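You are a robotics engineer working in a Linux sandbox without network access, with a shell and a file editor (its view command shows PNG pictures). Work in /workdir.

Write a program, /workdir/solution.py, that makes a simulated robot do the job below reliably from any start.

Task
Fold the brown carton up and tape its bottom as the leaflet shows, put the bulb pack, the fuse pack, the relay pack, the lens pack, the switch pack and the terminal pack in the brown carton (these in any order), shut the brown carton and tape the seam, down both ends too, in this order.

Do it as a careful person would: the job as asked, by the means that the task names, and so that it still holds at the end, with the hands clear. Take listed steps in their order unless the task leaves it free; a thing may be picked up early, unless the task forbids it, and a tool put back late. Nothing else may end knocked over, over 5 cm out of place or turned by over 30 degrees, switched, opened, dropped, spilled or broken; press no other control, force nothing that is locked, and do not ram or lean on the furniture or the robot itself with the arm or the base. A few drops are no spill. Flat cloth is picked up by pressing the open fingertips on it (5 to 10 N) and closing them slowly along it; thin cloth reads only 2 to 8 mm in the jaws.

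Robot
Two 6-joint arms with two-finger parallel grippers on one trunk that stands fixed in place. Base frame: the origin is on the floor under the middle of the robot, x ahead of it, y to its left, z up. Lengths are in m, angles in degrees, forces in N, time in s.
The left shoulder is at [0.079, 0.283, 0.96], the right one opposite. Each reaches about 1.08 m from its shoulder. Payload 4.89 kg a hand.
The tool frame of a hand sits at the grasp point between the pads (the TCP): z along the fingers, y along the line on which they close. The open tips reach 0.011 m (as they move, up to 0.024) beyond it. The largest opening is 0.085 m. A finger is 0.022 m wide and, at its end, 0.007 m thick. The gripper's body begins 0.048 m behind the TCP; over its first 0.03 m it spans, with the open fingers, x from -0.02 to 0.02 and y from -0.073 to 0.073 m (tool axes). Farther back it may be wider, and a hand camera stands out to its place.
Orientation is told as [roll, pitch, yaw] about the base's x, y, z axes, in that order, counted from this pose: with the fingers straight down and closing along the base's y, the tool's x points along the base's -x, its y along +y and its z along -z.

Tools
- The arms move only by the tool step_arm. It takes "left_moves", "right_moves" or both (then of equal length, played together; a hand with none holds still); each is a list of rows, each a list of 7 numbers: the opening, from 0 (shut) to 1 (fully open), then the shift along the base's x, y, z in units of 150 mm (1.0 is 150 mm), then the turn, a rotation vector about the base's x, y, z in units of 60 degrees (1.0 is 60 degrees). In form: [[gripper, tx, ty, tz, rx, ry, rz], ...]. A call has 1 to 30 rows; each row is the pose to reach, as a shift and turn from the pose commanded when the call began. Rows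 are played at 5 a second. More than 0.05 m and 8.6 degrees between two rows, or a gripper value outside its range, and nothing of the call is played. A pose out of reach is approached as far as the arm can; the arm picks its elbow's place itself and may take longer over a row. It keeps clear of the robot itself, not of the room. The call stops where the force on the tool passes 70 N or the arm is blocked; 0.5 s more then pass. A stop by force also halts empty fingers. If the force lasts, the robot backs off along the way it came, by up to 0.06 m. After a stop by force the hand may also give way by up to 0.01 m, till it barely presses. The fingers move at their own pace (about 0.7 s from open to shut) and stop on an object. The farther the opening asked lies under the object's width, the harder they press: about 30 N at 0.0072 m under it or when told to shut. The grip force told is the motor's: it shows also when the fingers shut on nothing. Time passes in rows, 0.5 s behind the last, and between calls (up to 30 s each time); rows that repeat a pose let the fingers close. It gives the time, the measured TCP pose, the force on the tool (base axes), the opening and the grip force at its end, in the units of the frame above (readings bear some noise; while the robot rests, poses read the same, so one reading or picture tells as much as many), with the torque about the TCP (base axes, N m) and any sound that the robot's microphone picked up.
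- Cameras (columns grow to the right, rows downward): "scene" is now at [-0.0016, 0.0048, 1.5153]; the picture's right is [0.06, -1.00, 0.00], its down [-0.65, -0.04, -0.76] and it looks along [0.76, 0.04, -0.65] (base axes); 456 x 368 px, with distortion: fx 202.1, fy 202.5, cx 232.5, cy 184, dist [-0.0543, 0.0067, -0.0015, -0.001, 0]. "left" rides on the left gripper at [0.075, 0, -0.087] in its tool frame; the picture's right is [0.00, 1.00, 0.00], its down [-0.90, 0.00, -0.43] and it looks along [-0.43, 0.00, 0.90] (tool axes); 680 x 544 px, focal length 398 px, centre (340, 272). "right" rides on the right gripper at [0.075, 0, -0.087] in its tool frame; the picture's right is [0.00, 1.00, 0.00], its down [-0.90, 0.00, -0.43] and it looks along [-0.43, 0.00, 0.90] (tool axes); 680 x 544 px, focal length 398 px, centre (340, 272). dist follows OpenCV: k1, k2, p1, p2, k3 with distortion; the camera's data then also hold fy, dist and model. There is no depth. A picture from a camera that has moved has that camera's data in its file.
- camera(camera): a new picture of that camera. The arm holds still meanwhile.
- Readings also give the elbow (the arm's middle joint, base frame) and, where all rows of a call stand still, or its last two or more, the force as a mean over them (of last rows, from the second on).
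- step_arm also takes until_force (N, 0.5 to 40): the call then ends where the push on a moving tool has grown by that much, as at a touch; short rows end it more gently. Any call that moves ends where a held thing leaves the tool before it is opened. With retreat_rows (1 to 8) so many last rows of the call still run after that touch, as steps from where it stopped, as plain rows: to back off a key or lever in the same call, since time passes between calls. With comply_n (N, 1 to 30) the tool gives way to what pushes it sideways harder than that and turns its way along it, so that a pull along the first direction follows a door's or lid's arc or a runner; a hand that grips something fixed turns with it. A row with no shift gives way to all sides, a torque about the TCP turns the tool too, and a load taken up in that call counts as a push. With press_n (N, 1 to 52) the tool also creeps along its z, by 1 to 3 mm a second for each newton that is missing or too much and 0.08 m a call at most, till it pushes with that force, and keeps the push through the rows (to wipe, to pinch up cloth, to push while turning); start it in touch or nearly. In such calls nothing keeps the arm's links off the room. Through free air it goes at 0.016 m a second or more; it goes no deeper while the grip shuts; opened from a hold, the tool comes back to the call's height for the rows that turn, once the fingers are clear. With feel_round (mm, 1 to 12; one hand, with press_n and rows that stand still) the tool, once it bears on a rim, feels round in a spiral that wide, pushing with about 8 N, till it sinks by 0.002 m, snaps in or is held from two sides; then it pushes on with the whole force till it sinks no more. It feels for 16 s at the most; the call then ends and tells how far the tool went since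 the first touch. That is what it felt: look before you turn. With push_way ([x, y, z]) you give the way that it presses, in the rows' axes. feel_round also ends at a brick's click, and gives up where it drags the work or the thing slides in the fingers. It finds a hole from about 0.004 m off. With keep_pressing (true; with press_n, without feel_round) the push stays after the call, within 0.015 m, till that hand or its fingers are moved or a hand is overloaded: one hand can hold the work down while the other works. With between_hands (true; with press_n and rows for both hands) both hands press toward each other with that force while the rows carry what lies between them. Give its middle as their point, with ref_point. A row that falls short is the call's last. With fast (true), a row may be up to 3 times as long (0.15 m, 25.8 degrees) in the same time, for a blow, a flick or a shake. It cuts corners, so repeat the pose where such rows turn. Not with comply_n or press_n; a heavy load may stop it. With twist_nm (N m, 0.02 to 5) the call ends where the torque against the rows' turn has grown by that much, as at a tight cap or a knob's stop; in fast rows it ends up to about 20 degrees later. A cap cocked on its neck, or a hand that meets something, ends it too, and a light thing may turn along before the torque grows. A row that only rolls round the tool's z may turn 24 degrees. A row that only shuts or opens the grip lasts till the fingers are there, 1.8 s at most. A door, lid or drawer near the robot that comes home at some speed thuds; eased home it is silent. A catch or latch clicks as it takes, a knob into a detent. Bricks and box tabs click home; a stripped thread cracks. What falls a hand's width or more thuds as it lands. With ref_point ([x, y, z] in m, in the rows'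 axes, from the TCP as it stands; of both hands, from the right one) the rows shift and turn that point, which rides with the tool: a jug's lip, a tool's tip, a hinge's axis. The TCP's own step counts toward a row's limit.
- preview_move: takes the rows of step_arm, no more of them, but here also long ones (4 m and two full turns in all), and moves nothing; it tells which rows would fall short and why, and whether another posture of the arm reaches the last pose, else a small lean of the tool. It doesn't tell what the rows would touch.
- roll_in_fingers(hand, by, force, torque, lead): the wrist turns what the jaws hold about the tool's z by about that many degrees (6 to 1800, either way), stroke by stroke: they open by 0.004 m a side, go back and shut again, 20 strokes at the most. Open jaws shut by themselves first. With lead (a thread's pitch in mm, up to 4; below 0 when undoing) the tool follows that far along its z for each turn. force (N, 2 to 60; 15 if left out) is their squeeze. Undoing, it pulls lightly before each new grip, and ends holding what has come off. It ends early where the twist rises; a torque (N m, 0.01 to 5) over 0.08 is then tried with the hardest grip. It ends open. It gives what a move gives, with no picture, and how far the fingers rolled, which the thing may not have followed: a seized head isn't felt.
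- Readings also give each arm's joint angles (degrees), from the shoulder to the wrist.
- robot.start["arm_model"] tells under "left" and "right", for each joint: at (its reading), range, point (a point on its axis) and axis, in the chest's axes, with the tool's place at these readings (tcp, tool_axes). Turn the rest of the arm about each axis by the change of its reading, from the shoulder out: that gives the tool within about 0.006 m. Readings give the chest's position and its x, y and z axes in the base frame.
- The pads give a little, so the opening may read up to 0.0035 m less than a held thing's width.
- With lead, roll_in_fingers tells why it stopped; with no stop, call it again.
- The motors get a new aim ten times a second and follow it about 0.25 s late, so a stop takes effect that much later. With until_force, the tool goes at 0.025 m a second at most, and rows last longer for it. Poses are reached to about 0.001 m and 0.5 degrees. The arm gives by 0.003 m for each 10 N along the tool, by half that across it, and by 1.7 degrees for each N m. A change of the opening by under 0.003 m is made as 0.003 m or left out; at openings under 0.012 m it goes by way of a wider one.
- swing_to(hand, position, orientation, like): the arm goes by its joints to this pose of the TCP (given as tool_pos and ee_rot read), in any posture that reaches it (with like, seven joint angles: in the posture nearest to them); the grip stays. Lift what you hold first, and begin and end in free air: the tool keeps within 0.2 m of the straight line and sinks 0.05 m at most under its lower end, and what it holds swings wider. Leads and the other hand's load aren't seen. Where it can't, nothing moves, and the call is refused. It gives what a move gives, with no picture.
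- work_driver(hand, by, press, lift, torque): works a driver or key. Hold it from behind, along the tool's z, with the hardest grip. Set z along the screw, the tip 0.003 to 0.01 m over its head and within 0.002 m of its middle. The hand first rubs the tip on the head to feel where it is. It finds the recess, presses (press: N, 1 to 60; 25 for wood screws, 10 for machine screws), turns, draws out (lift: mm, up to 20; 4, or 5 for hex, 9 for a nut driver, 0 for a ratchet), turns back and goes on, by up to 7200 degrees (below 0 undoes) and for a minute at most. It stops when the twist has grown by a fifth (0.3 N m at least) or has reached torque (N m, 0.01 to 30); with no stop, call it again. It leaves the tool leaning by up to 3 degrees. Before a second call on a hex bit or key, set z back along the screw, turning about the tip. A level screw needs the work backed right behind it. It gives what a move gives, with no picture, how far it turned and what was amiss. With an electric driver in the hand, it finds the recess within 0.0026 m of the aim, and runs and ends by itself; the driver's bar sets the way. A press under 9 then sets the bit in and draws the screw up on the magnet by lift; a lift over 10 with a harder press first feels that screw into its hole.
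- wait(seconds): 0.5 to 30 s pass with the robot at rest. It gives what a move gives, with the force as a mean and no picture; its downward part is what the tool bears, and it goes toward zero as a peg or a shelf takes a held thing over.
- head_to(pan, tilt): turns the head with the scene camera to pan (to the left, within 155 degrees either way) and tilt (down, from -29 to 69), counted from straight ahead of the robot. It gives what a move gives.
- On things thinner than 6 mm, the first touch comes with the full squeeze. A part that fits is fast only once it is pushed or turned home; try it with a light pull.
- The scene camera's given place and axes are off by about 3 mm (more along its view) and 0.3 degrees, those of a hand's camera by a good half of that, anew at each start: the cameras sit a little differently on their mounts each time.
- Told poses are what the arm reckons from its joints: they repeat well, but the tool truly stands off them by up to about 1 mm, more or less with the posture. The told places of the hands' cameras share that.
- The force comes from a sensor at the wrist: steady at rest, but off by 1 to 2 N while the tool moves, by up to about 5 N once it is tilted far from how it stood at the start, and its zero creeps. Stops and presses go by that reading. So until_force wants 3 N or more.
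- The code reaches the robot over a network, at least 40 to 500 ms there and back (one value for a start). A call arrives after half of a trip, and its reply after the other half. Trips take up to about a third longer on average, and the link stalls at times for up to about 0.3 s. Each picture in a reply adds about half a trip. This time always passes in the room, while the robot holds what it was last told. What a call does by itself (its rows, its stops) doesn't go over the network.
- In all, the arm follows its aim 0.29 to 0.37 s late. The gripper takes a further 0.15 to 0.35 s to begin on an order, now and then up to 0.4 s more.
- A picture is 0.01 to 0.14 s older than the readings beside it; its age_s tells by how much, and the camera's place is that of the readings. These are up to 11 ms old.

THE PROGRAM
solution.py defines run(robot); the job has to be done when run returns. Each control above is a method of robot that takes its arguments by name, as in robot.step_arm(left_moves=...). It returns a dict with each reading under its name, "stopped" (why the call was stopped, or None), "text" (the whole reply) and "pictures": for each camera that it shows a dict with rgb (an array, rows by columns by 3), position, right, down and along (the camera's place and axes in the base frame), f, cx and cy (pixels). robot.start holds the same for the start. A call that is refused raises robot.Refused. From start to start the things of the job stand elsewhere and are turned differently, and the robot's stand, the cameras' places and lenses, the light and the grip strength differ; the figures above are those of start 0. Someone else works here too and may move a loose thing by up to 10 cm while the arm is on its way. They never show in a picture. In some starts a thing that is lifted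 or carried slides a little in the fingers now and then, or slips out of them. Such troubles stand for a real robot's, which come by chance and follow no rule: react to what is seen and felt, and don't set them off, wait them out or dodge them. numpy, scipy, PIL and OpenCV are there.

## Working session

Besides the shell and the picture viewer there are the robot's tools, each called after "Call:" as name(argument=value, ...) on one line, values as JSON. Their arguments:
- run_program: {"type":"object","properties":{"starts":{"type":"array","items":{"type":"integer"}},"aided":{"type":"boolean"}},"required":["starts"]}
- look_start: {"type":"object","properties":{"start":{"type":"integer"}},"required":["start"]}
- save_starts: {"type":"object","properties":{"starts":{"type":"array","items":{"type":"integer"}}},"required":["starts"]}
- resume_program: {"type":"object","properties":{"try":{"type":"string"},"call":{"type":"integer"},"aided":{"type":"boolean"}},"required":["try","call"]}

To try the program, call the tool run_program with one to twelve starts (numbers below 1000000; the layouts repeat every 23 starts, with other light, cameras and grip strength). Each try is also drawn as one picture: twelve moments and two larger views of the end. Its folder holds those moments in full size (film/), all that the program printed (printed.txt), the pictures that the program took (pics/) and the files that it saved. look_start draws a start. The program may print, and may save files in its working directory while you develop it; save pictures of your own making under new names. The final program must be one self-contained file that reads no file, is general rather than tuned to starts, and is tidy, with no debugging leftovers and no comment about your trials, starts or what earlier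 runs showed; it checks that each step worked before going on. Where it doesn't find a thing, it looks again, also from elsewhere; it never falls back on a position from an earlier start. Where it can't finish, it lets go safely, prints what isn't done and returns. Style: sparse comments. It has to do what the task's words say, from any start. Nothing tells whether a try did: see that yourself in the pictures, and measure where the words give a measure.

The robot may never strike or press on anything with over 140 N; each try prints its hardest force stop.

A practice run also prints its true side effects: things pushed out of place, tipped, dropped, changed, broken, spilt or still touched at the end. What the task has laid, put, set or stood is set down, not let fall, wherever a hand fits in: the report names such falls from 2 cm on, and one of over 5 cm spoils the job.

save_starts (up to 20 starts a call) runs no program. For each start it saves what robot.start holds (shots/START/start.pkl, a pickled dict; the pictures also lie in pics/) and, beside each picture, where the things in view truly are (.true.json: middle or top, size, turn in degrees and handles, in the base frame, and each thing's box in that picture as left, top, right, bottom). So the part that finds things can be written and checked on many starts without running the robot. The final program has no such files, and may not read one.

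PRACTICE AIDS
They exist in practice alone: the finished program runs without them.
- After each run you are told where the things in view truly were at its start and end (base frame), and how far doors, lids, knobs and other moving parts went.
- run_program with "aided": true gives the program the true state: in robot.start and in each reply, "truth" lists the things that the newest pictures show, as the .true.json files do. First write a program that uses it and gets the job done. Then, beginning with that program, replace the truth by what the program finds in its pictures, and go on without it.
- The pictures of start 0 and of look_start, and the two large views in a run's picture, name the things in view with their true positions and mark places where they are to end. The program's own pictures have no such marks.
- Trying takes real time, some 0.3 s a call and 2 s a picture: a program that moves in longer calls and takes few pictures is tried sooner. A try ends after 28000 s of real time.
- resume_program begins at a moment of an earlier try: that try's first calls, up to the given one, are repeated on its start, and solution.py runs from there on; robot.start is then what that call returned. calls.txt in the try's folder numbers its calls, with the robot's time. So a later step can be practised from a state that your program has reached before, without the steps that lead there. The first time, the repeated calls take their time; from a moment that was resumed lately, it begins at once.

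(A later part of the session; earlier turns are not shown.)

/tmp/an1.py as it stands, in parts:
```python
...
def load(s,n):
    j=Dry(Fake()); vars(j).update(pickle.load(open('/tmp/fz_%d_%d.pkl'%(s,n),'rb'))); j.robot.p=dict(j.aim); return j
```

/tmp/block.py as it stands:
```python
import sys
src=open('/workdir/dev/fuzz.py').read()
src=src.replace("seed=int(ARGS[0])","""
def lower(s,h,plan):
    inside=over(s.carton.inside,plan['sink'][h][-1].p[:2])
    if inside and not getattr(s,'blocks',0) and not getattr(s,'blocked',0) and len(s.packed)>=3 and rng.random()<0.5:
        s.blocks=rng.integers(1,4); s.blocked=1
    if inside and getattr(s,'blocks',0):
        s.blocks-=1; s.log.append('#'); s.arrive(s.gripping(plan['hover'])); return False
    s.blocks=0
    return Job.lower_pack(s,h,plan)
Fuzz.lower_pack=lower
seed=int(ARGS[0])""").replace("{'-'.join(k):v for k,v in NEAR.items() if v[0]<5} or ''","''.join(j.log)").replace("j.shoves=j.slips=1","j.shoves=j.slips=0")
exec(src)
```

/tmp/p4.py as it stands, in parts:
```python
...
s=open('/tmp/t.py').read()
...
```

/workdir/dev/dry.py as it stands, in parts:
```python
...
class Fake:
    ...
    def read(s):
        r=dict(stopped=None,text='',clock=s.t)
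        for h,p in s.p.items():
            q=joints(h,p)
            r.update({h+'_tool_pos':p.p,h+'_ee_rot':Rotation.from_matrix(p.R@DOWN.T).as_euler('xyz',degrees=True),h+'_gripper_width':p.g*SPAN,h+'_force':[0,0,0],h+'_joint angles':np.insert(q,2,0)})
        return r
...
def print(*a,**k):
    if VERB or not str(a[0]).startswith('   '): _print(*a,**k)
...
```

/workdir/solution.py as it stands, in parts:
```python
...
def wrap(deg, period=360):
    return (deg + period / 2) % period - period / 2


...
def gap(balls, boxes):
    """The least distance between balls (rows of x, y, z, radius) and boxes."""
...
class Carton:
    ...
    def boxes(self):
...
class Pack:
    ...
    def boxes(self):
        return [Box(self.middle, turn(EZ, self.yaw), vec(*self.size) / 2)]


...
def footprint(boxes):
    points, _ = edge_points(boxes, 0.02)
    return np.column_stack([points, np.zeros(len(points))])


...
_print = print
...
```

```bash
cd /workdir; (python3 /tmp/block.py 602 0 1 upright,pack_up;  python3 /tmp/block.py 700 0 3 upright,pack_up; python3 dev/fuzz.py 500 10 1 upright,pack_up; timeout 400 python3 dev/fuzz.py 800 all 3 upright,pack_up | grep -v " ok ") & (timeout 550 python3 dev/fuzz.py 400 all 2 > /tmp/f.txt; grep -c " ok " /tmp/f.txt; grep -v " ok " /tmp/f.txt); wait
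```

```text
602 0 ok cpu 9 fRlRbRtLtR###tRrLrRsLsR
700 0 ok cpu 9 fRlRbRtLtR###tRrLrRsLsR
701 0 ok cpu 7 fRlRbRtLtRrLrRsLsR
702 0 ok cpu 9 fRlRbRtLtR###tRrLrRsLsR
500 10 ok cpu 4 
800 10 FAIL Failed('no hand can take a pack to the carton') ['pack_up:822', 'move_pack:787', 'next_move:736'] tR~tR!sRlRrRfRbL cpu 4
800 20 FAIL Failed('no hand can take a pack to the carton') ['pack_up:822', 'move_pack:787', 'next_move:736'] rR~sLsRbR!rRlRfRtR cpu 5
802 5 FAIL Failed('no hand can take a pack to the carton') ['pack_up:822', 'move_pack:787', 'next_move:736'] tRsR~sR!lRrRfRbR cpu 4
46
```

```bash
cd /workdir; cat > /tmp/trap2.py <<'EOF'
import sys
F=sys.argv[1:]; sys.argv=['x','0','all','0']
exec(open('/workdir/dev/fuzz.py').read())
for f in F:
    st=pickle.load(open('/tmp/fz_%s.pkl'%f,'rb')); c=st['carton']
    for n,p in st['packs'].items():
        d=p.middle-c.middle
        _print(f,n,'e %.3f f %.3f'%(d@c.e,d@c.f),'rel yaw %d'%wrap(p.yaw-c.yaw,180),p.size,'gap %.3f'%gap(footprint(p.boxes()),c.boxes()),'inset %.3f'%(p.x-st['edge']))
EOF
python3 /tmp/trap2.py 800_10 800_20 802_5 501_0 501_2; dev/build; cp solution.py /tmp/sol_070.py; python3 -m pyflakes solution.py 2>&1 | head
```

```text
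800_10 terminal e -0.048 f 0.117 rel yaw -34 (0.042, 0.036, 0.052) gap 0.012 inset 0.160
800_20 bulb e 0.072 f 0.109 rel yaw -24 (0.042, 0.036, 0.052) gap 0.005 inset 0.234
802_5 switch e -0.035 f 0.141 rel yaw -25 (0.052, 0.042, 0.036) gap 0.032 inset 0.186
501_0 switch e -0.045 f 0.115 rel yaw 60 (0.052, 0.042, 0.036) gap 0.003 inset 0.160
501_2 switch e -0.064 f 0.121 rel yaw 15 (0.052, 0.042, 0.036) gap 0.015 inset 0.151
2234 lines
python3.13: No module named pyflakes
```

Call:
run_program(starts=[86,87,88,89,90,91,92,93,94,95,96,97])

```text
start 86: the program ran to its end; ended at 1481 s after 557 calls; force stops 0; side effects: none; picture: runs/070_start86/film.png
truly, at the start (base frame, m): brown carton middle [0.855, -0.215, 0.722], turned -90.0 degrees; bulb pack middle [0.812, 0.025, 0.742], turned -33.0 degrees; brown carton inside top [0.813, -0.215, 0.798], turned -90.0 degrees; fuse pack middle [0.882, -0.025, 0.742], turned -38.0 degrees; relay pack middle [0.858, 0.09, 0.742], turned -34.0 degrees; lens pack middle [0.928, 0.04, 0.742], turned -31.0 degrees; switch pack middle [0.904, 0.155, 0.742], turned -37.0 degrees; terminal pack middle [0.974, 0.105, 0.742], turned -35.0 degrees; brown carton left bottom flap middle [0.773, -0.185, 0.728], turned to 0.0 degrees (shut 90.0, open 0.0); brown carton front bottom flap middle [0.769, -0.215, 0.722], turned to 0.0 degrees (shut 90.0, open 0.0); brown carton back bottom flap middle [0.769, -0.365, 0.731], turned to 0.0 degrees (shut 90.0, open 0.0); brown carton right bottom flap middle [0.773, -0.395, 0.724], turned to -0.0 degrees (shut 90.0, open 0.0); brown carton left wall middle [0.855, -0.185, 0.728], turned to 2.0 degrees (shut 90.0, open 0.0)
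truly, at the end (base frame, m): brown carton middle [0.842, -0.142, 0.77], turned -47.0 degrees
truly, parts that move: brown carton left bottom flap turns from 90 (shut) to 0 (open) degrees: 0 at the start, 0 to 93 on the way, 89.7 at the end; brown carton front bottom flap turns from 90 (shut) to 0 (open) degrees: 0 at the start, 0 to 90.3 on the way, 90 at the end; brown carton back bottom flap turns from 90 (shut) to 0 (open) degrees: 0 at the start, -15.5 to 90.3 on the way, 90 at the end; brown carton right bottom flap turns from 90 (shut) to 0 (open) degrees: -0 at the start, -0.7 to 93.4 on the way, 89.7 at the end; brown carton left wall turns from 90 (shut) to 0 (open) degrees: 2 at the start, 2 to 135 on the way, 88.1 at the end; brown carton left top flap turns from 90 (shut) to 0 (open) degrees: 0 at the start, -0.1 to 91.9 on the way, 89.9 at the end; brown carton front top flap turns from 90 (shut) to 0 (open) degrees: 0 at the start, -33.6 to 90.1 on the way, 90 at the end; brown carton back wall turns from 90 (shut) to 0 (open) degrees: 178 at the start, 45 to 178 on the way, 91.9 at the end

start 87: the program ran to its end; ended at 1228 s after 492 calls; force stops 0; side effects: none; picture: runs/070_start87/film.png
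truly, at the start (base frame, m): bulb pack middle [0.772, 0.028, 0.742], turned 7.0 degrees; brown carton inside top [0.745, -0.147, 0.798], turned -108.0 degrees; fuse pack middle [0.857, 0.036, 0.742], turned 2.0 degrees; relay pack middle [0.765, 0.108, 0.742], turned 6.0 degrees; lens pack middle [0.85, 0.115, 0.742], turned 9.0 degrees; switch pack middle [0.758, 0.188, 0.742], turned 3.0 degrees; terminal pack middle [0.844, 0.195, 0.742], turned 5.0 degrees; brown carton back bottom flap middle [0.657, -0.277, 0.731], turned to 0.0 degrees (shut 90.0, open 0.0); brown carton front bottom flap middle [0.702, -0.134, 0.722], turned to 0.0 degrees (shut 90.0, open 0.0); brown carton left bottom flap middle [0.715, -0.106, 0.728], turned to 0.0 degrees (shut 90.0, open 0.0); brown carton back wall middle [0.739, -0.303, 0.731], turned to 178.0 degrees (shut 90.0, open 0.0); green packing tray middle [0.808, 0.112, 0.726], turned 5.0 degrees; brown carton left wall middle [0.794, -0.131, 0.728], turned to 2.0 degrees (shut 90.0, open 0.0); brown carton back top flap middle [0.822, -0.329, 0.731], turned to 0.0 degrees (shut 90.0, open 0.0); brown carton left top flap middle [0.872, -0.156, 0.728], turned to 0.0 degrees (shut 90.0, open 0.0); brown carton front top flap middle [0.867, -0.186, 0.722], turned to 0.0 degrees (shut 90.0, open 0.0)
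truly, at the end (base frame, m): brown carton middle [0.793, -0.156, 0.77], turned -48.0 degrees
truly, parts that move: brown carton back bottom flap turns from 90 (shut) to 0 (open) degrees: 0 at the start, -13.9 to 90.3 on the way, 90 at the end; brown carton front bottom flap turns from 90 (shut) to 0 (open) degrees: 0 at the start, -0.3 to 90.3 on the way, 90 at the end; brown carton left bottom flap turns from 90 (shut) to 0 (open) degrees: 0 at the start, 0 to 90.3 on the way, 89.7 at the end; brown carton back wall turns from 90 (shut) to 0 (open) degrees: 178 at the start, 45 to 178 on the way, 91.8 at the end; brown carton left wall turns from 90 (shut) to 0 (open) degrees: 2 at the start, 2 to 135 on the way, 88.2 at the end; brown carton back top flap turns from 90 (shut) to 0 (open) degrees: 0 at the start, -40.8 to 90.3 on the way, 90.2 at the end; brown carton left top flap turns from 90 (shut) to 0 (open) degrees: 0 at the start, -0.6 to 92.4 on the way, 89.9 at the end; brown carton front top flap turns from 90 (shut) to 0 (open) degrees: 0 at the start, -35.7 to 90.1 on the way, 90.1 at the end

start 88: the program ran to its end; ended at 1284 s after 526 calls; force stops 0; side effects: none; picture: runs/070_start88/film.png
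truly, at the start (base frame, m): bulb pack middle [0.756, 0.131, 0.742], turned -99.0 degrees; brown carton inside top [0.783, -0.167, 0.798], turned -102.0 degrees; fuse pack middle [0.739, 0.046, 0.742], turned -104.0 degrees; relay pack middle [0.834, 0.116, 0.742], turned -100.0 degrees; lens pack middle [0.818, 0.031, 0.742], turned -97.0 degrees; switch pack middle [0.913, 0.1, 0.742], turned -103.0 degrees; terminal pack middle [0.896, 0.016, 0.742], turned -101.0 degrees; brown carton back bottom flap middle [0.708, -0.304, 0.731], turned to 0.0 degrees (shut 90.0, open 0.0); brown carton back wall middle [0.792, -0.322, 0.731], turned to 178.0 degrees (shut 90.0, open 0.0); brown carton front bottom flap middle [0.74, -0.157, 0.722], turned to 0.0 degrees (shut 90.0, open 0.0); brown carton left bottom flap middle [0.75, -0.129, 0.728], turned to 0.0 degrees (shut 90.0, open 0.0); green packing tray middle [0.826, 0.073, 0.726], turned -101.0 degrees; brown carton left wall middle [0.831, -0.146, 0.728], turned to 2.0 degrees (shut 90.0, open 0.0); brown carton back top flap middle [0.877, -0.341, 0.731], turned to 0.0 degrees (shut 90.0, open 0.0); brown carton front top flap middle [0.909, -0.194, 0.722], turned to 0.0 degrees (shut 90.0, open 0.0); brown carton left top flap middle [0.911, -0.164, 0.728], turned to 0.0 degrees (shut 90.0, open 0.0)
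truly, at the end (base frame, m): brown carton middle [0.796, -0.122, 0.77], turned -49.0 degrees
truly, parts that move: brown carton back bottom flap turns from 90 (shut) to 0 (open) degrees: 0 at the start, -19.7 to 90.3 on the way, 90 at the end; brown carton back wall turns from 90 (shut) to 0 (open) degrees: 178 at the start, 45 to 178 on the way, 91.2 at the end; brown carton front bottom flap turns from 90 (shut) to 0 (open) degrees: 0 at the start, 0 to 90.3 on the way, 90 at the end; brown carton left bottom flap turns from 90 (shut) to 0 (open) degrees: 0 at the start, -0.3 to 92.7 on the way, 89.7 at the end; brown carton left wall turns from 90 (shut) to 0 (open) degrees: 2 at the start, 2 to 135 on the way, 88.8 at the end; brown carton back top flap turns from 90 (shut) to 0 (open) degrees: 0 at the start, -41.1 to 90.3 on the way, 90.2 at the end; brown carton front top flap turns from 90 (shut) to 0 (open) degrees: 0 at the start, -34 to 90.2 on the way, 90.2 at the end; brown carton left top flap turns from 90 (shut) to 0 (open) degrees: 0 at the start, 0 to 92.4 on the way, 89.9 at the end

start 89: the program ran to its end; ended at 1330 s after 500 calls; force stops 0; side effects: none; picture: runs/070_start89/film.png
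truly, at the start (base frame, m): brown carton middle [0.77, -0.234, 0.722], turned -87.0 degrees; bulb pack middle [0.82, -0.03, 0.742], turned 35.0 degrees; brown carton inside top [0.727, -0.236, 0.798], turned -87.0 degrees; fuse pack middle [0.893, 0.017, 0.742], turned 30.0 degrees; relay pack middle [0.777, 0.038, 0.742], turned 34.0 degrees; lens pack middle [0.85, 0.084, 0.742], turned 37.0 degrees; switch pack middle [0.734, 0.105, 0.742], turned 31.0 degrees; terminal pack middle [0.806, 0.151, 0.742], turned 33.0 degrees; brown carton front bottom flap middle [0.683, -0.238, 0.722], turned to 0.0 degrees (shut 90.0, open 0.0); brown carton left bottom flap middle [0.686, -0.208, 0.728], turned to 0.0 degrees (shut 90.0, open 0.0); green packing tray middle [0.813, 0.061, 0.726], turned 33.0 degrees; brown carton back bottom flap middle [0.691, -0.388, 0.731], turned to 0.0 degrees (shut 90.0, open 0.0); brown carton right bottom flap middle [0.696, -0.418, 0.724], turned to -0.0 degrees (shut 90.0, open 0.0); brown carton left wall middle [0.768, -0.204, 0.728], turned to 2.0 degrees (shut 90.0, open 0.0); brown carton back wall middle [0.777, -0.384, 0.731], turned to 178.0 degrees (shut 90.0, open 0.0); brown carton left top flap middle [0.85, -0.2, 0.728], turned to 0.0 degrees (shut 90.0, open 0.0)
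truly, at the end (base frame, m): brown carton middle [0.745, -0.106, 0.77], turned -48.0 degrees
truly, parts that move: brown carton front bottom flap turns from 90 (shut) to 0 (open) degrees: 0 at the start, 0 to 90.3 on the way, 90 at the end; brown carton left bottom flap turns from 90 (shut) to 0 (open) degrees: 0 at the start, 0 to 92.6 on the way, 89.7 at the end; brown carton back bottom flap turns from 90 (shut) to 0 (open) degrees: 0 at the start, -19.8 to 90.3 on the way, 90 at the end; brown carton right bottom flap turns from 90 (shut) to 0 (open) degrees: -0 at the start, -0.7 to 92.8 on the way, 89.7 at the end; brown carton left wall turns from 90 (shut) to 0 (open) degrees: 2 at the start, 2 to 135 on the way, 88.9 at the end; brown carton back wall turns from 90 (shut) to 0 (open) degrees: 178 at the start, 45 to 178 on the way, 91.1 at the end; brown carton left top flap turns from 90 (shut) to 0 (open) degrees: 0 at the start, 0 to 91.5 on the way, 89.9 at the end; brown carton front top flap turns from 90 (shut) to 0 (open) degrees: 0 at the start, -34.7 to 90.2 on the way, 90.2 at the end

start 90: the program ran to its end; ended at 1526 s after 543 calls; force stops 0; side effects: none; picture: runs/070_start90/film.png
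truly, at the start (base frame, m): brown carton middle [0.906, -0.185, 0.722], turned -111.0 degrees; bulb pack middle [0.919, 0.175, 0.742], turned 169.0 degrees; brown carton inside top [0.866, -0.169, 0.798], turned -111.0 degrees; fuse pack middle [0.836, 0.195, 0.742], turned 164.0 degrees; relay pack middle [0.901, 0.097, 0.742], turned 168.0 degrees; lens pack middle [0.817, 0.117, 0.742], turned 171.0 degrees; switch pack middle [0.883, 0.02, 0.742], turned 165.0 degrees; terminal pack middle [0.799, 0.039, 0.742], turned 167.0 degrees; brown carton back bottom flap middle [0.771, -0.294, 0.731], turned to 0.0 degrees (shut 90.0, open 0.0); brown carton right bottom flap middle [0.764, -0.323, 0.724], turned to -0.0 degrees (shut 90.0, open 0.0); brown carton front bottom flap middle [0.825, -0.154, 0.722], turned to 0.0 degrees (shut 90.0, open 0.0); brown carton left bottom flap middle [0.839, -0.127, 0.728], turned to 0.0 degrees (shut 90.0, open 0.0); brown carton back wall middle [0.852, -0.324, 0.731], turned to 178.0 degrees (shut 90.0, open 0.0); brown carton left wall middle [0.916, -0.156, 0.728], turned to 2.0 degrees (shut 90.0, open 0.0); green packing tray middle [0.859, 0.107, 0.726], turned 167.0 degrees; brown carton back top flap middle [0.932, -0.355, 0.731], turned to 0.0 degrees (shut 90.0, open 0.0)
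truly, at the end (base frame, m): brown carton middle [0.893, -0.123, 0.77], turned -48.0 degrees
truly, parts that move: brown carton back bottom flap turns from 90 (shut) to 0 (open) degrees: 0 at the start, -17.5 to 90.3 on the way, 89.9 at the end; brown carton right bottom flap turns from 90 (shut) to 0 (open) degrees: -0 at the start, -0.4 to 90.6 on the way, 89.7 at the end; brown carton front bottom flap turns from 90 (shut) to 0 (open) degrees: 0 at the start, -0.6 to 90.3 on the way, 90 at the end; brown carton left bottom flap turns from 90 (shut) to 0 (open) degrees: 0 at the start, 0 to 90.5 on the way, 89.7 at the end; brown carton back wall turns from 90 (shut) to 0 (open) degrees: 178 at the start, 45 to 178 on the way, 91.8 at the end; brown carton left wall turns from 90 (shut) to 0 (open) degrees: 2 at the start, 2 to 135 on the way, 88.2 at the end; brown carton back top flap turns from 90 (shut) to 0 (open) degrees: 0 at the start, -40.2 to 90.3 on the way, 90.2 at the end; brown carton front top flap turns from 90 (shut) to 0 (open) degrees: 0 at the start, -33.2 to 90.2 on the way, 90.2 at the end

start 91: the program ran to its end; ended at 1319 s after 562 calls; force stops 0; side effects: none; picture: runs/070_start91/film.png
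truly, at the start (base frame, m): bulb pack middle [0.66, 0.157, 0.742], turned -86.0 degrees; brown carton inside top [0.713, -0.165, 0.798], turned -90.0 degrees; fuse pack middle [0.664, 0.071, 0.742], turned -91.0 degrees; relay pack middle [0.74, 0.161, 0.742], turned -87.0 degrees; lens pack middle [0.744, 0.075, 0.742], turned -84.0 degrees; switch pack middle [0.82, 0.164, 0.742], turned -90.0 degrees; terminal pack middle [0.824, 0.078, 0.742], turned -88.0 degrees; green packing tray middle [0.742, 0.118, 0.726], turned -88.0 degrees; brown carton back bottom flap middle [0.669, -0.315, 0.731], turned to 0.0 degrees (shut 90.0, open 0.0); brown carton front bottom flap middle [0.669, -0.165, 0.722], turned to 0.0 degrees (shut 90.0, open 0.0); brown carton left bottom flap middle [0.673, -0.135, 0.728], turned to 0.0 degrees (shut 90.0, open 0.0); brown carton back wall middle [0.755, -0.315, 0.731], turned to 178.0 degrees (shut 90.0, open 0.0); brown carton left wall middle [0.755, -0.135, 0.728], turned to 2.0 degrees (shut 90.0, open 0.0); brown carton back top flap middle [0.842, -0.315, 0.731], turned to 0.0 degrees (shut 90.0, open 0.0); brown carton front top flap middle [0.842, -0.165, 0.722], turned to 0.0 degrees (shut 90.0, open 0.0); brown carton left top flap middle [0.838, -0.135, 0.728], turned to 0.0 degrees (shut 90.0, open 0.0)
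truly, at the end (base frame, m): brown carton middle [0.748, -0.104, 0.77], turned -49.0 degrees
truly, parts that move: brown carton back bottom flap turns from 90 (shut) to 0 (open) degrees: 0 at the start, -20.2 to 90.3 on the way, 90 at the end; brown carton front bottom flap turns from 90 (shut) to 0 (open) degrees: 0 at the start, -1.5 to 90.3 on the way, 90 at the end; brown carton left bottom flap turns from 90 (shut) to 0 (open) degrees: 0 at the start, 0 to 92.3 on the way, 89.7 at the end; brown carton back wall turns from 90 (shut) to 0 (open) degrees: 178 at the start, 45 to 178 on the way, 91.4 at the end; brown carton left wall turns from 90 (shut) to 0 (open) degrees: 2 at the start, 2 to 135 on the way, 88.6 at the end; brown carton back top flap turns from 90 (shut) to 0 (open) degrees: 0 at the start, -39.6 to 90.3 on the way, 90.2 at the end; brown carton front top flap turns from 90 (shut) to 0 (open) degrees: 0 at the start, -33.4 to 90.3 on the way, 90.2 at the end; brown carton left top flap turns from 90 (shut) to 0 (open) degrees: 0 at the start, -0.3 to 91.3 on the way, 89.9 at the end

start 92: the program ran to its end; ended at 1424 s after 523 calls; force stops 0; side effects: none; picture: runs/070_start92/film.png
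truly, at the start (base frame, m): brown carton middle [0.843, -0.094, 0.722], turned -97.0 degrees; bulb pack middle [0.807, 0.234, 0.742], turned -99.0 degrees; brown carton inside top [0.802, -0.089, 0.798], turned -97.0 degrees; fuse pack middle [0.79, 0.15, 0.742], turned -104.0 degrees; relay pack middle [0.885, 0.219, 0.742], turned -100.0 degrees; lens pack middle [0.869, 0.135, 0.742], turned -97.0 degrees; switch pack middle [0.964, 0.204, 0.742], turned -103.0 degrees; terminal pack middle [0.947, 0.119, 0.742], turned -101.0 degrees; brown carton back bottom flap middle [0.74, -0.232, 0.731], turned to 0.0 degrees (shut 90.0, open 0.0); brown carton back wall middle [0.826, -0.243, 0.731], turned to 178.0 degrees (shut 90.0, open 0.0); brown carton front bottom flap middle [0.758, -0.084, 0.722], turned to 0.0 degrees (shut 90.0, open 0.0); brown carton left bottom flap middle [0.765, -0.054, 0.728], turned to 0.0 degrees (shut 90.0, open 0.0); brown carton left wall middle [0.847, -0.064, 0.728], turned to 2.0 degrees (shut 90.0, open 0.0); brown carton back top flap middle [0.911, -0.253, 0.731], turned to 0.0 degrees (shut 90.0, open 0.0); brown carton front top flap middle [0.929, -0.104, 0.722], turned to 0.0 degrees (shut 90.0, open 0.0); brown carton left top flap middle [0.929, -0.074, 0.728], turned to 0.0 degrees (shut 90.0, open 0.0)
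truly, at the end (base frame, m): brown carton middle [0.838, -0.081, 0.77], turned -49.0 degrees
truly, parts that move: brown carton back bottom flap turns from 90 (shut) to 0 (open) degrees: 0 at the start, -14.3 to 90.3 on the way, 90 at the end; brown carton back wall turns from 90 (shut) to 0 (open) degrees: 178 at the start, 45 to 178 on the way, 91 at the end; brown carton front bottom flap turns from 90 (shut) to 0 (open) degrees: 0 at the start, -0.5 to 90.3 on the way, 90 at the end; brown carton left bottom flap turns from 90 (shut) to 0 (open) degrees: 0 at the start, -0.2 to 90 on the way, 89.7 at the end; brown carton left wall turns from 90 (shut) to 0 (open) degrees: 2 at the start, 2 to 135 on the way, 89 at the end; brown carton back top flap turns from 90 (shut) to 0 (open) degrees: 0 at the start, -39.9 to 90.3 on the way, 90.2 at the end; brown carton front top flap turns from 90 (shut) to 0 (open) degrees: 0 at the start, -35.7 to 90.3 on the way, 90.2 at the end; brown carton left top flap turns from 90 (shut) to 0 (open) degrees: 0 at the start, -0.3 to 92 on the way, 89.9 at the end

start 93: the program ran to its end; ended at 1479 s after 592 calls; force stops 0; side effects: none; picture: runs/070_start93/film.png
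truly, at the start (base frame, m): brown carton middle [0.765, -0.181, 0.722], turned -111.0 degrees; bulb pack middle [0.681, 0.128, 0.742], turned -82.0 degrees; brown carton inside top [0.726, -0.166, 0.798], turned -111.0 degrees; fuse pack middle [0.691, 0.042, 0.742], turned -87.0 degrees; relay pack middle [0.761, 0.136, 0.742], turned -83.0 degrees; lens pack middle [0.77, 0.051, 0.742], turned -80.0 degrees; switch pack middle [0.84, 0.145, 0.742], turned -86.0 degrees; terminal pack middle [0.85, 0.06, 0.742], turned -84.0 degrees; brown carton back bottom flap middle [0.632, -0.291, 0.731], turned to 0.0 degrees (shut 90.0, open 0.0); brown carton back wall middle [0.712, -0.321, 0.731], turned to 178.0 degrees (shut 90.0, open 0.0); brown carton front bottom flap middle [0.685, -0.151, 0.722], turned to 0.0 degrees (shut 90.0, open 0.0); brown carton left bottom flap middle [0.699, -0.124, 0.728], turned to 0.0 degrees (shut 90.0, open 0.0); brown carton left wall middle [0.776, -0.153, 0.728], turned to 2.0 degrees (shut 90.0, open 0.0); brown carton back top flap middle [0.793, -0.352, 0.731], turned to 0.0 degrees (shut 90.0, open 0.0); brown carton front top flap middle [0.846, -0.212, 0.722], turned to 0.0 degrees (shut 90.0, open 0.0); brown carton left top flap middle [0.853, -0.182, 0.728], turned to 0.0 degrees (shut 90.0, open 0.0)
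truly, at the end (base frame, m): brown carton middle [0.746, -0.132, 0.77], turned -47.0 degrees
truly, parts that move: brown carton back bottom flap turns from 90 (shut) to 0 (open) degrees: 0 at the start, -18.8 to 90.3 on the way, 90 at the end; brown carton back wall turns from 90 (shut) to 0 (open) degrees: 178 at the start, 45 to 178 on the way, 91.6 at the end; brown carton front bottom flap turns from 90 (shut) to 0 (open) degrees: 0 at the start, -0.6 to 90.3 on the way, 90 at the end; brown carton left bottom flap turns from 90 (shut) to 0 (open) degrees: 0 at the start, -0.1 to 90 on the way, 89.7 at the end; brown carton left wall turns from 90 (shut) to 0 (open) degrees: 2 at the start, 2 to 135 on the way, 88.4 at the end; brown carton back top flap turns from 90 (shut) to 0 (open) degrees: 0 at the start, -39.9 to 90.3 on the way, 90.2 at the end; brown carton front top flap turns from 90 (shut) to 0 (open) degrees: 0 at the start, -34.6 to 90.3 on the way, 90.2 at the end; brown carton left top flap turns from 90 (shut) to 0 (open) degrees: 0 at the start, -0.1 to 91 on the way, 89.9 at the end

start 94: the program ran to its end; ended at 1305 s after 532 calls; force stops 0; side effects: none; picture: runs/070_start94/film.png
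truly, at the start (base frame, m): bulb pack middle [0.942, -0.03, 0.742], turned 93.0 degrees; brown carton inside top [0.813, -0.265, 0.798], turned -90.0 degrees; fuse pack middle [0.942, 0.056, 0.742], turned 88.0 degrees; relay pack middle [0.862, -0.031, 0.742], turned 92.0 degrees; lens pack middle [0.862, 0.055, 0.742], turned 95.0 degrees; switch pack middle [0.782, -0.032, 0.742], turned 89.0 degrees; terminal pack middle [0.782, 0.054, 0.742], turned 91.0 degrees; green packing tray middle [0.862, 0.012, 0.726], turned 91.0 degrees; brown carton left bottom flap middle [0.773, -0.235, 0.728], turned to 0.0 degrees (shut 90.0, open 0.0); brown carton front bottom flap middle [0.769, -0.265, 0.722], turned to 0.0 degrees (shut 90.0, open 0.0)
truly, at the end (base frame, m): brown carton middle [0.838, -0.208, 0.77], turned -48.0 degrees
truly, parts that move: brown carton left bottom flap turns from 90 (shut) to 0 (open) degrees: 0 at the start, -0.1 to 91.9 on the way, 89.7 at the end; brown carton front bottom flap turns from 90 (shut) to 0 (open) degrees: 0 at the start, -0.6 to 90.3 on the way, 90 at the end; brown carton back wall turns from 90 (shut) to 0 (open) degrees: 178 at the start, 45 to 178 on the way, 91.4 at the end; brown carton left wall turns from 90 (shut) to 0 (open) degrees: 2 at the start, 2 to 135 on the way, 88.6 at the end; brown carton back top flap turns from 90 (shut) to 0 (open) degrees: 0 at the start, -39.6 to 90.3 on the way, 90.3 at the end; brown carton back bottom flap turns from 90 (shut) to 0 (open) degrees: 0 at the start, -18.8 to 90.3 on the way, 90 at the end; brown carton front top flap turns from 90 (shut) to 0 (open) degrees: 0 at the start, -34.6 to 90.3 on the way, 90.3 at the end; brown carton left top flap turns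 from 90 (shut) to 0 (open) degrees: 0 at the start, -0.3 to 91.9 on the way, 90 at the end

start 95: the program ran to its end; ended at 1213 s after 472 calls; force stops 0; side effects: none; picture: runs/070_start95/film.png
truly, at the start (base frame, m): brown carton middle [0.799, -0.152, 0.722], turned -113.0 degrees; bulb pack middle [0.721, 0.151, 0.742], turned -83.0 degrees; brown carton inside top [0.761, -0.135, 0.798], turned -113.0 degrees; fuse pack middle [0.728, 0.066, 0.742], turned -88.0 degrees; relay pack middle [0.801, 0.158, 0.742], turned -84.0 degrees; lens pack middle [0.807, 0.072, 0.742], turned -81.0 degrees; switch pack middle [0.88, 0.164, 0.742], turned -87.0 degrees; terminal pack middle [0.887, 0.078, 0.742], turned -85.0 degrees; brown carton back bottom flap middle [0.661, -0.256, 0.731], turned to 0.0 degrees (shut 90.0, open 0.0); brown carton back wall middle [0.74, -0.29, 0.731], turned to 178.0 degrees (shut 90.0, open 0.0); brown carton back top flap middle [0.82, -0.324, 0.731], turned to 0.0 degrees (shut 90.0, open 0.0); brown carton front bottom flap middle [0.72, -0.118, 0.722], turned to 0.0 degrees (shut 90.0, open 0.0); brown carton left bottom flap middle [0.735, -0.092, 0.728], turned to 0.0 degrees (shut 90.0, open 0.0); brown carton left wall middle [0.811, -0.124, 0.728], turned to 2.0 degrees (shut 90.0, open 0.0); brown carton front top flap middle [0.879, -0.186, 0.722], turned to 0.0 degrees (shut 90.0, open 0.0); brown carton left top flap middle [0.887, -0.157, 0.728], turned to 0.0 degrees (shut 90.0, open 0.0)
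truly, at the end (base frame, m): brown carton middle [0.744, -0.114, 0.77], turned -47.0 degrees
truly, parts that move: brown carton back bottom flap turns from 90 (shut) to 0 (open) degrees: 0 at the start, -19.9 to 90.3 on the way, 89.9 at the end; brown carton back wall turns from 90 (shut) to 0 (open) degrees: 178 at the start, 45 to 178 on the way, 91.6 at the end; brown carton back top flap turns from 90 (shut) to 0 (open) degrees: 0 at the start, -40 to 90.3 on the way, 90.2 at the end; brown carton front bottom flap turns from 90 (shut) to 0 (open) degrees: 0 at the start, 0 to 90.3 on the way, 90 at the end; brown carton left bottom flap turns from 90 (shut) to 0 (open) degrees: 0 at the start, 0 to 92.4 on the way, 89.7 at the end; brown carton left wall turns from 90 (shut) to 0 (open) degrees: 2 at the start, 2 to 135 on the way, 88.4 at the end; brown carton front top flap turns from 90 (shut) to 0 (open) degrees: 0 at the start, -33.9 to 90.2 on the way, 90.2 at the end; brown carton left top flap turns from 90 (shut) to 0 (open) degrees: 0 at the start, 0 to 91.6 on the way, 89.9 at the end

start 96: the program ran to its end; ended at 1455 s after 548 calls; force stops 0; side effects: none; picture: runs/070_start96/film.png
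truly, at the start (base frame, m): brown carton middle [0.852, -0.139, 0.722], turned -105.0 degrees; bulb pack middle [0.764, 0.164, 0.742], turned -82.0 degrees; brown carton inside top [0.811, -0.128, 0.798], turned -105.0 degrees; fuse pack middle [0.772, 0.079, 0.742], turned -87.0 degrees; relay pack middle [0.844, 0.172, 0.742], turned -83.0 degrees; lens pack middle [0.852, 0.086, 0.742], turned -80.0 degrees; switch pack middle [0.923, 0.18, 0.742], turned -86.0 degrees; terminal pack middle [0.931, 0.094, 0.742], turned -84.0 degrees; brown carton back bottom flap middle [0.73, -0.262, 0.731], turned to 0.0 degrees (shut 90.0, open 0.0); brown carton back wall middle [0.814, -0.284, 0.731], turned to 178.0 degrees (shut 90.0, open 0.0); brown carton back top flap middle [0.897, -0.306, 0.731], turned to 0.0 degrees (shut 90.0, open 0.0); brown carton front bottom flap middle [0.768, -0.117, 0.722], turned to 0.0 degrees (shut 90.0, open 0.0); brown carton left bottom flap middle [0.78, -0.089, 0.728], turned to 0.0 degrees (shut 90.0, open 0.0); green packing tray middle [0.848, 0.129, 0.726], turned -84.0 degrees; brown carton left wall middle [0.859, -0.11, 0.728], turned to 2.0 degrees (shut 90.0, open 0.0); brown carton front top flap middle [0.935, -0.161, 0.722], turned to 0.0 degrees (shut 90.0, open 0.0)
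truly, at the end (base frame, m): brown carton middle [0.844, -0.095, 0.77], turned -48.0 degrees
truly, parts that move: brown carton back bottom flap turns from 90 (shut) to 0 (open) degrees: 0 at the start, -12.7 to 90.3 on the way, 89.9 at the end; brown carton back wall turns from 90 (shut) to 0 (open) degrees: 178 at the start, 45 to 178 on the way, 91.7 at the end; brown carton back top flap turns from 90 (shut) to 0 (open) degrees: 0 at the start, -40.2 to 90.3 on the way, 90.2 at the end; brown carton front bottom flap turns from 90 (shut) to 0 (open) degrees: 0 at the start, -0.2 to 90.3 on the way, 90 at the end; brown carton left bottom flap turns from 90 (shut) to 0 (open) degrees: 0 at the start, 0 to 90 on the way, 89.7 at the end; brown carton left wall turns from 90 (shut) to 0 (open) degrees: 2 at the start, 2 to 135 on the way, 88.3 at the end; brown carton front top flap turns from 90 (shut) to 0 (open) degrees: 0 at the start, -35.1 to 90.1 on the way, 90.1 at the end; brown carton left top flap turns from 90 (shut) to 0 (open) degrees: 0 at the start, -0.4 to 91.6 on the way, 89.9 at the end

start 97: the program ran to its end; ended at 1366 s after 488 calls; force stops 0; side effects: none; picture: runs/070_start97/film.png
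truly, at the start (base frame, m): brown carton middle [0.771, -0.18, 0.722], turned -92.0 degrees; bulb pack middle [0.814, 0.171, 0.742], turned 167.0 degrees; brown carton inside top [0.729, -0.179, 0.798], turned -92.0 degrees; fuse pack middle [0.731, 0.194, 0.742], turned 162.0 degrees; relay pack middle [0.793, 0.094, 0.742], turned 166.0 degrees; lens pack middle [0.71, 0.117, 0.742], turned 169.0 degrees; switch pack middle [0.772, 0.017, 0.742], turned 163.0 degrees; terminal pack middle [0.689, 0.039, 0.742], turned 165.0 degrees; brown carton front bottom flap middle [0.685, -0.177, 0.722], turned to 0.0 degrees (shut 90.0, open 0.0); brown carton left bottom flap middle [0.69, -0.147, 0.728], turned to 0.0 degrees (shut 90.0, open 0.0); brown carton back bottom flap middle [0.679, -0.327, 0.731], turned to 0.0 degrees (shut 90.0, open 0.0); brown carton left wall middle [0.772, -0.15, 0.728], turned to 2.0 degrees (shut 90.0, open 0.0); brown carton back wall middle [0.765, -0.33, 0.731], turned to 178.0 degrees (shut 90.0, open 0.0); green packing tray middle [0.751, 0.105, 0.726], turned 165.0 degrees; brown carton left top flap middle [0.854, -0.153, 0.728], turned to 0.0 degrees (shut 90.0, open 0.0); brown carton front top flap middle [0.857, -0.183, 0.722], turned to 0.0 degrees (shut 90.0, open 0.0)
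truly, at the end (base frame, m): brown carton middle [0.739, -0.136, 0.77], turned -48.0 degrees
truly, parts that move: brown carton front bottom flap turns from 90 (shut) to 0 (open) degrees: 0 at the start, 0 to 90.3 on the way, 90 at the end; brown carton left bottom flap turns from 90 (shut) to 0 (open) degrees: 0 at the start, 0 to 93 on the way, 89.7 at the end; brown carton back bottom flap turns from 90 (shut) to 0 (open) degrees: 0 at the start, -20.1 to 90.3 on the way, 89.9 at the end; brown carton left wall turns from 90 (shut) to 0 (open) degrees: 2 at the start, 2 to 135 on the way, 88.3 at the end; brown carton back wall turns from 90 (shut) to 0 (open) degrees: 178 at the start, 45 to 178 on the way, 91.7 at the end; brown carton left top flap turns from 90 (shut) to 0 (open) degrees: 0 at the start, 0 to 91.8 on the way, 89.8 at the end; brown carton front top flap turns from 90 (shut) to 0 (open) degrees: 0 at the start, -34.1 to 90 on the way, 90 at the end; brown carton back top flap turns from 90 (shut) to 0 (open) degrees: 0 at the start, -39.7 to 90.3 on the way, 90.2 at the end
```

```bash
cd /workdir; wc -c runs/070_*/printed.txt | tail -13; ls runs/070_start86 runs/070_start86/film; ls runs/070_start86/pics | grep png | tr '\n' ' '; echo; sed -n 1,12p runs/070_start86/calls.txt | cut -c1-200
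```

```text
0 runs/070_start86/printed.txt
0 runs/070_start87/printed.txt
0 runs/070_start88/printed.txt
0 runs/070_start89/printed.txt
0 runs/070_start90/printed.txt
0 runs/070_start91/printed.txt
0 runs/070_start92/printed.txt
0 runs/070_start93/printed.txt
0 runs/070_start94/printed.txt
0 runs/070_start95/printed.txt
0 runs/070_start96/printed.txt
0 runs/070_start97/printed.txt
0 total
runs/070_start86:
calls.txt
film
film.png
pics
printed.txt
solution.py

runs/070_start86/film:
00_0s.png
01_40s.png
02_102s.png
03_159s.png
04_232s.png
05_326s.png
06_509s.png
07_708s.png
08_881s.png
09_1031s.png
10_1279s.png
11_1481s.png
000_left.png 000_right.png 000_scene.png 006_left.png 007_right.png 014_left.png 015_right.png 042_left.png 043_right.png 049_left.png 050_right.png 065_left.png 066_right.png 072_left.png 073_right.png 081_left.png 082_right.png 088_left.png 089_right.png 098_left.png 099_right.png 104_left.png 105_right.png 127_right.png 132_right.png 137_right.png 143_left.png 148_left.png 208_left.png 209_right.png 215_left.png 216_right.png 239_left.png 240_right.png 247_left.png 248_right.png 272_left.png 273_right.png 277_right.png 287_left.png 288_right.png 292_left.png 293_right.png 300_left.png 301_right.png 305_left.png 312_right.png 326_right.png 330_right.png 344_right.png 350_right.png 365_right.png 371_left.png 386_left.png 393_right.png 408_right.png 413_left.png 428_left.png 434_right.png 450_right.png 455_left.png 471_left.png 477_right.png 492_right.png 497_left.png 498_right.png 503_right.png 508_left.png 509_right.png 516_left.png 517_right.png 521_left.png 522_right.png 542_right.png 546_right.png 549_right.png 555_left.png 559_left.png 613_left.png 614_right.png 
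1 5.4 s step_arm
2 10.7 s step_arm
3 11.9 s wait
4 12.1 s camera
5 12.5 s camera
6 19.2 s step_arm
7 26.1 s step_arm
8 29.4 s step_arm
9 30.7 s wait
10 31.0 s camera
11 31.3 s camera
12 33.4 s step_arm
```

```bash
cd /workdir; cat > dev/proof.py <<'EOF'
import sys,glob,json,re,numpy as np
from PIL import Image,ImageDraw
# proof.py RUN first last -> /tmp/m.png : bottom tape (2 views), packs inside, top tape (2 views)
rows=[]
for k in range(int(sys.argv[2]),int(sys.argv[3])+1):
    d='/workdir/runs/%s_start%d/pics/'%(sys.argv[1],k)
    P=sorted((int(f.split('/')[-1][:3]),f) for f in glob.glob(d+'*.png') if 'scene' not in f)
    J={f:json.load(open(f[:-4]+'.json')) for _,f in P}
    al=lambda f:np.array(J[f].get('along') or J[f].get('looks_along'))
    ends=[i for i,(n,f) in enumerate(P) if 'right' in f and al(f)[1]>0.6 and P[i-1][0]==n-1 and abs(al(f)[2])<0.75 and al(f)[0]<0.1 and al(P[i-1][1])[0]>0.1]
    steep=[i for i,(n,f) in enumerate(P) if 'right' in f and P[i-1][0]<n-1 and P[i-1][0]-P[i-2][0]==1 and n-P[i-1][0]<8 and i+2<len(P) and P[i+2][0]-P[i+1][0]==1 and P[i+1][0]-n<8]
    first=[i for i in ends if i<steep[-1]]
    print(k,[P[i][0] for i in ends],[P[i][0] for i in steep])
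    a,b,c=first[-1],steep[-1],len(P)-1
    ims=[Image.open(P[i][1]).convert('RGB').crop((120,0,560,340)).resize((330,255)) for i in (a-1,a,b,c-1,c)]
    ImageDraw.Draw(ims[0]).text((4,4),str(k),fill='yellow')
    rows.append(np.hstack(ims))
Image.fromarray(np.vstack(rows)).save(sys.argv[4] if len(sys.argv)>4 else '/tmp/m.png')
EOF
cat runs/070_start86/pics/209_right.json | cut -c1-400; python3 dev/proof.py 070 86 91 /tmp/m1.png; python3 dev/proof.py 070 92 97 /tmp/m2.png
```

```text
{"position": [0.8418, -0.5221, 1.074], "right": [-0.9855, -0.1694, 0.0014], "down": [-0.0525, 0.3131, 0.9483], "along": [-0.1611, 0.9346, -0.3174], "f": 398.4, "cx": 340.0, "cy": 272.0, "age_s": 0.044}
86 [209, 614] [503]
87 [182, 545] [438]
88 [199, 582] [471]
89 [187, 556] [439]
90 [218, 600] [477]
91 [194, 619] [445]
92 [191, 580] [463]
93 [320, 649] [545]
94 [219, 587] [477]
95 [184, 526] [414]
96 [185, 604] [489]
97 [204, 545] [430]
```

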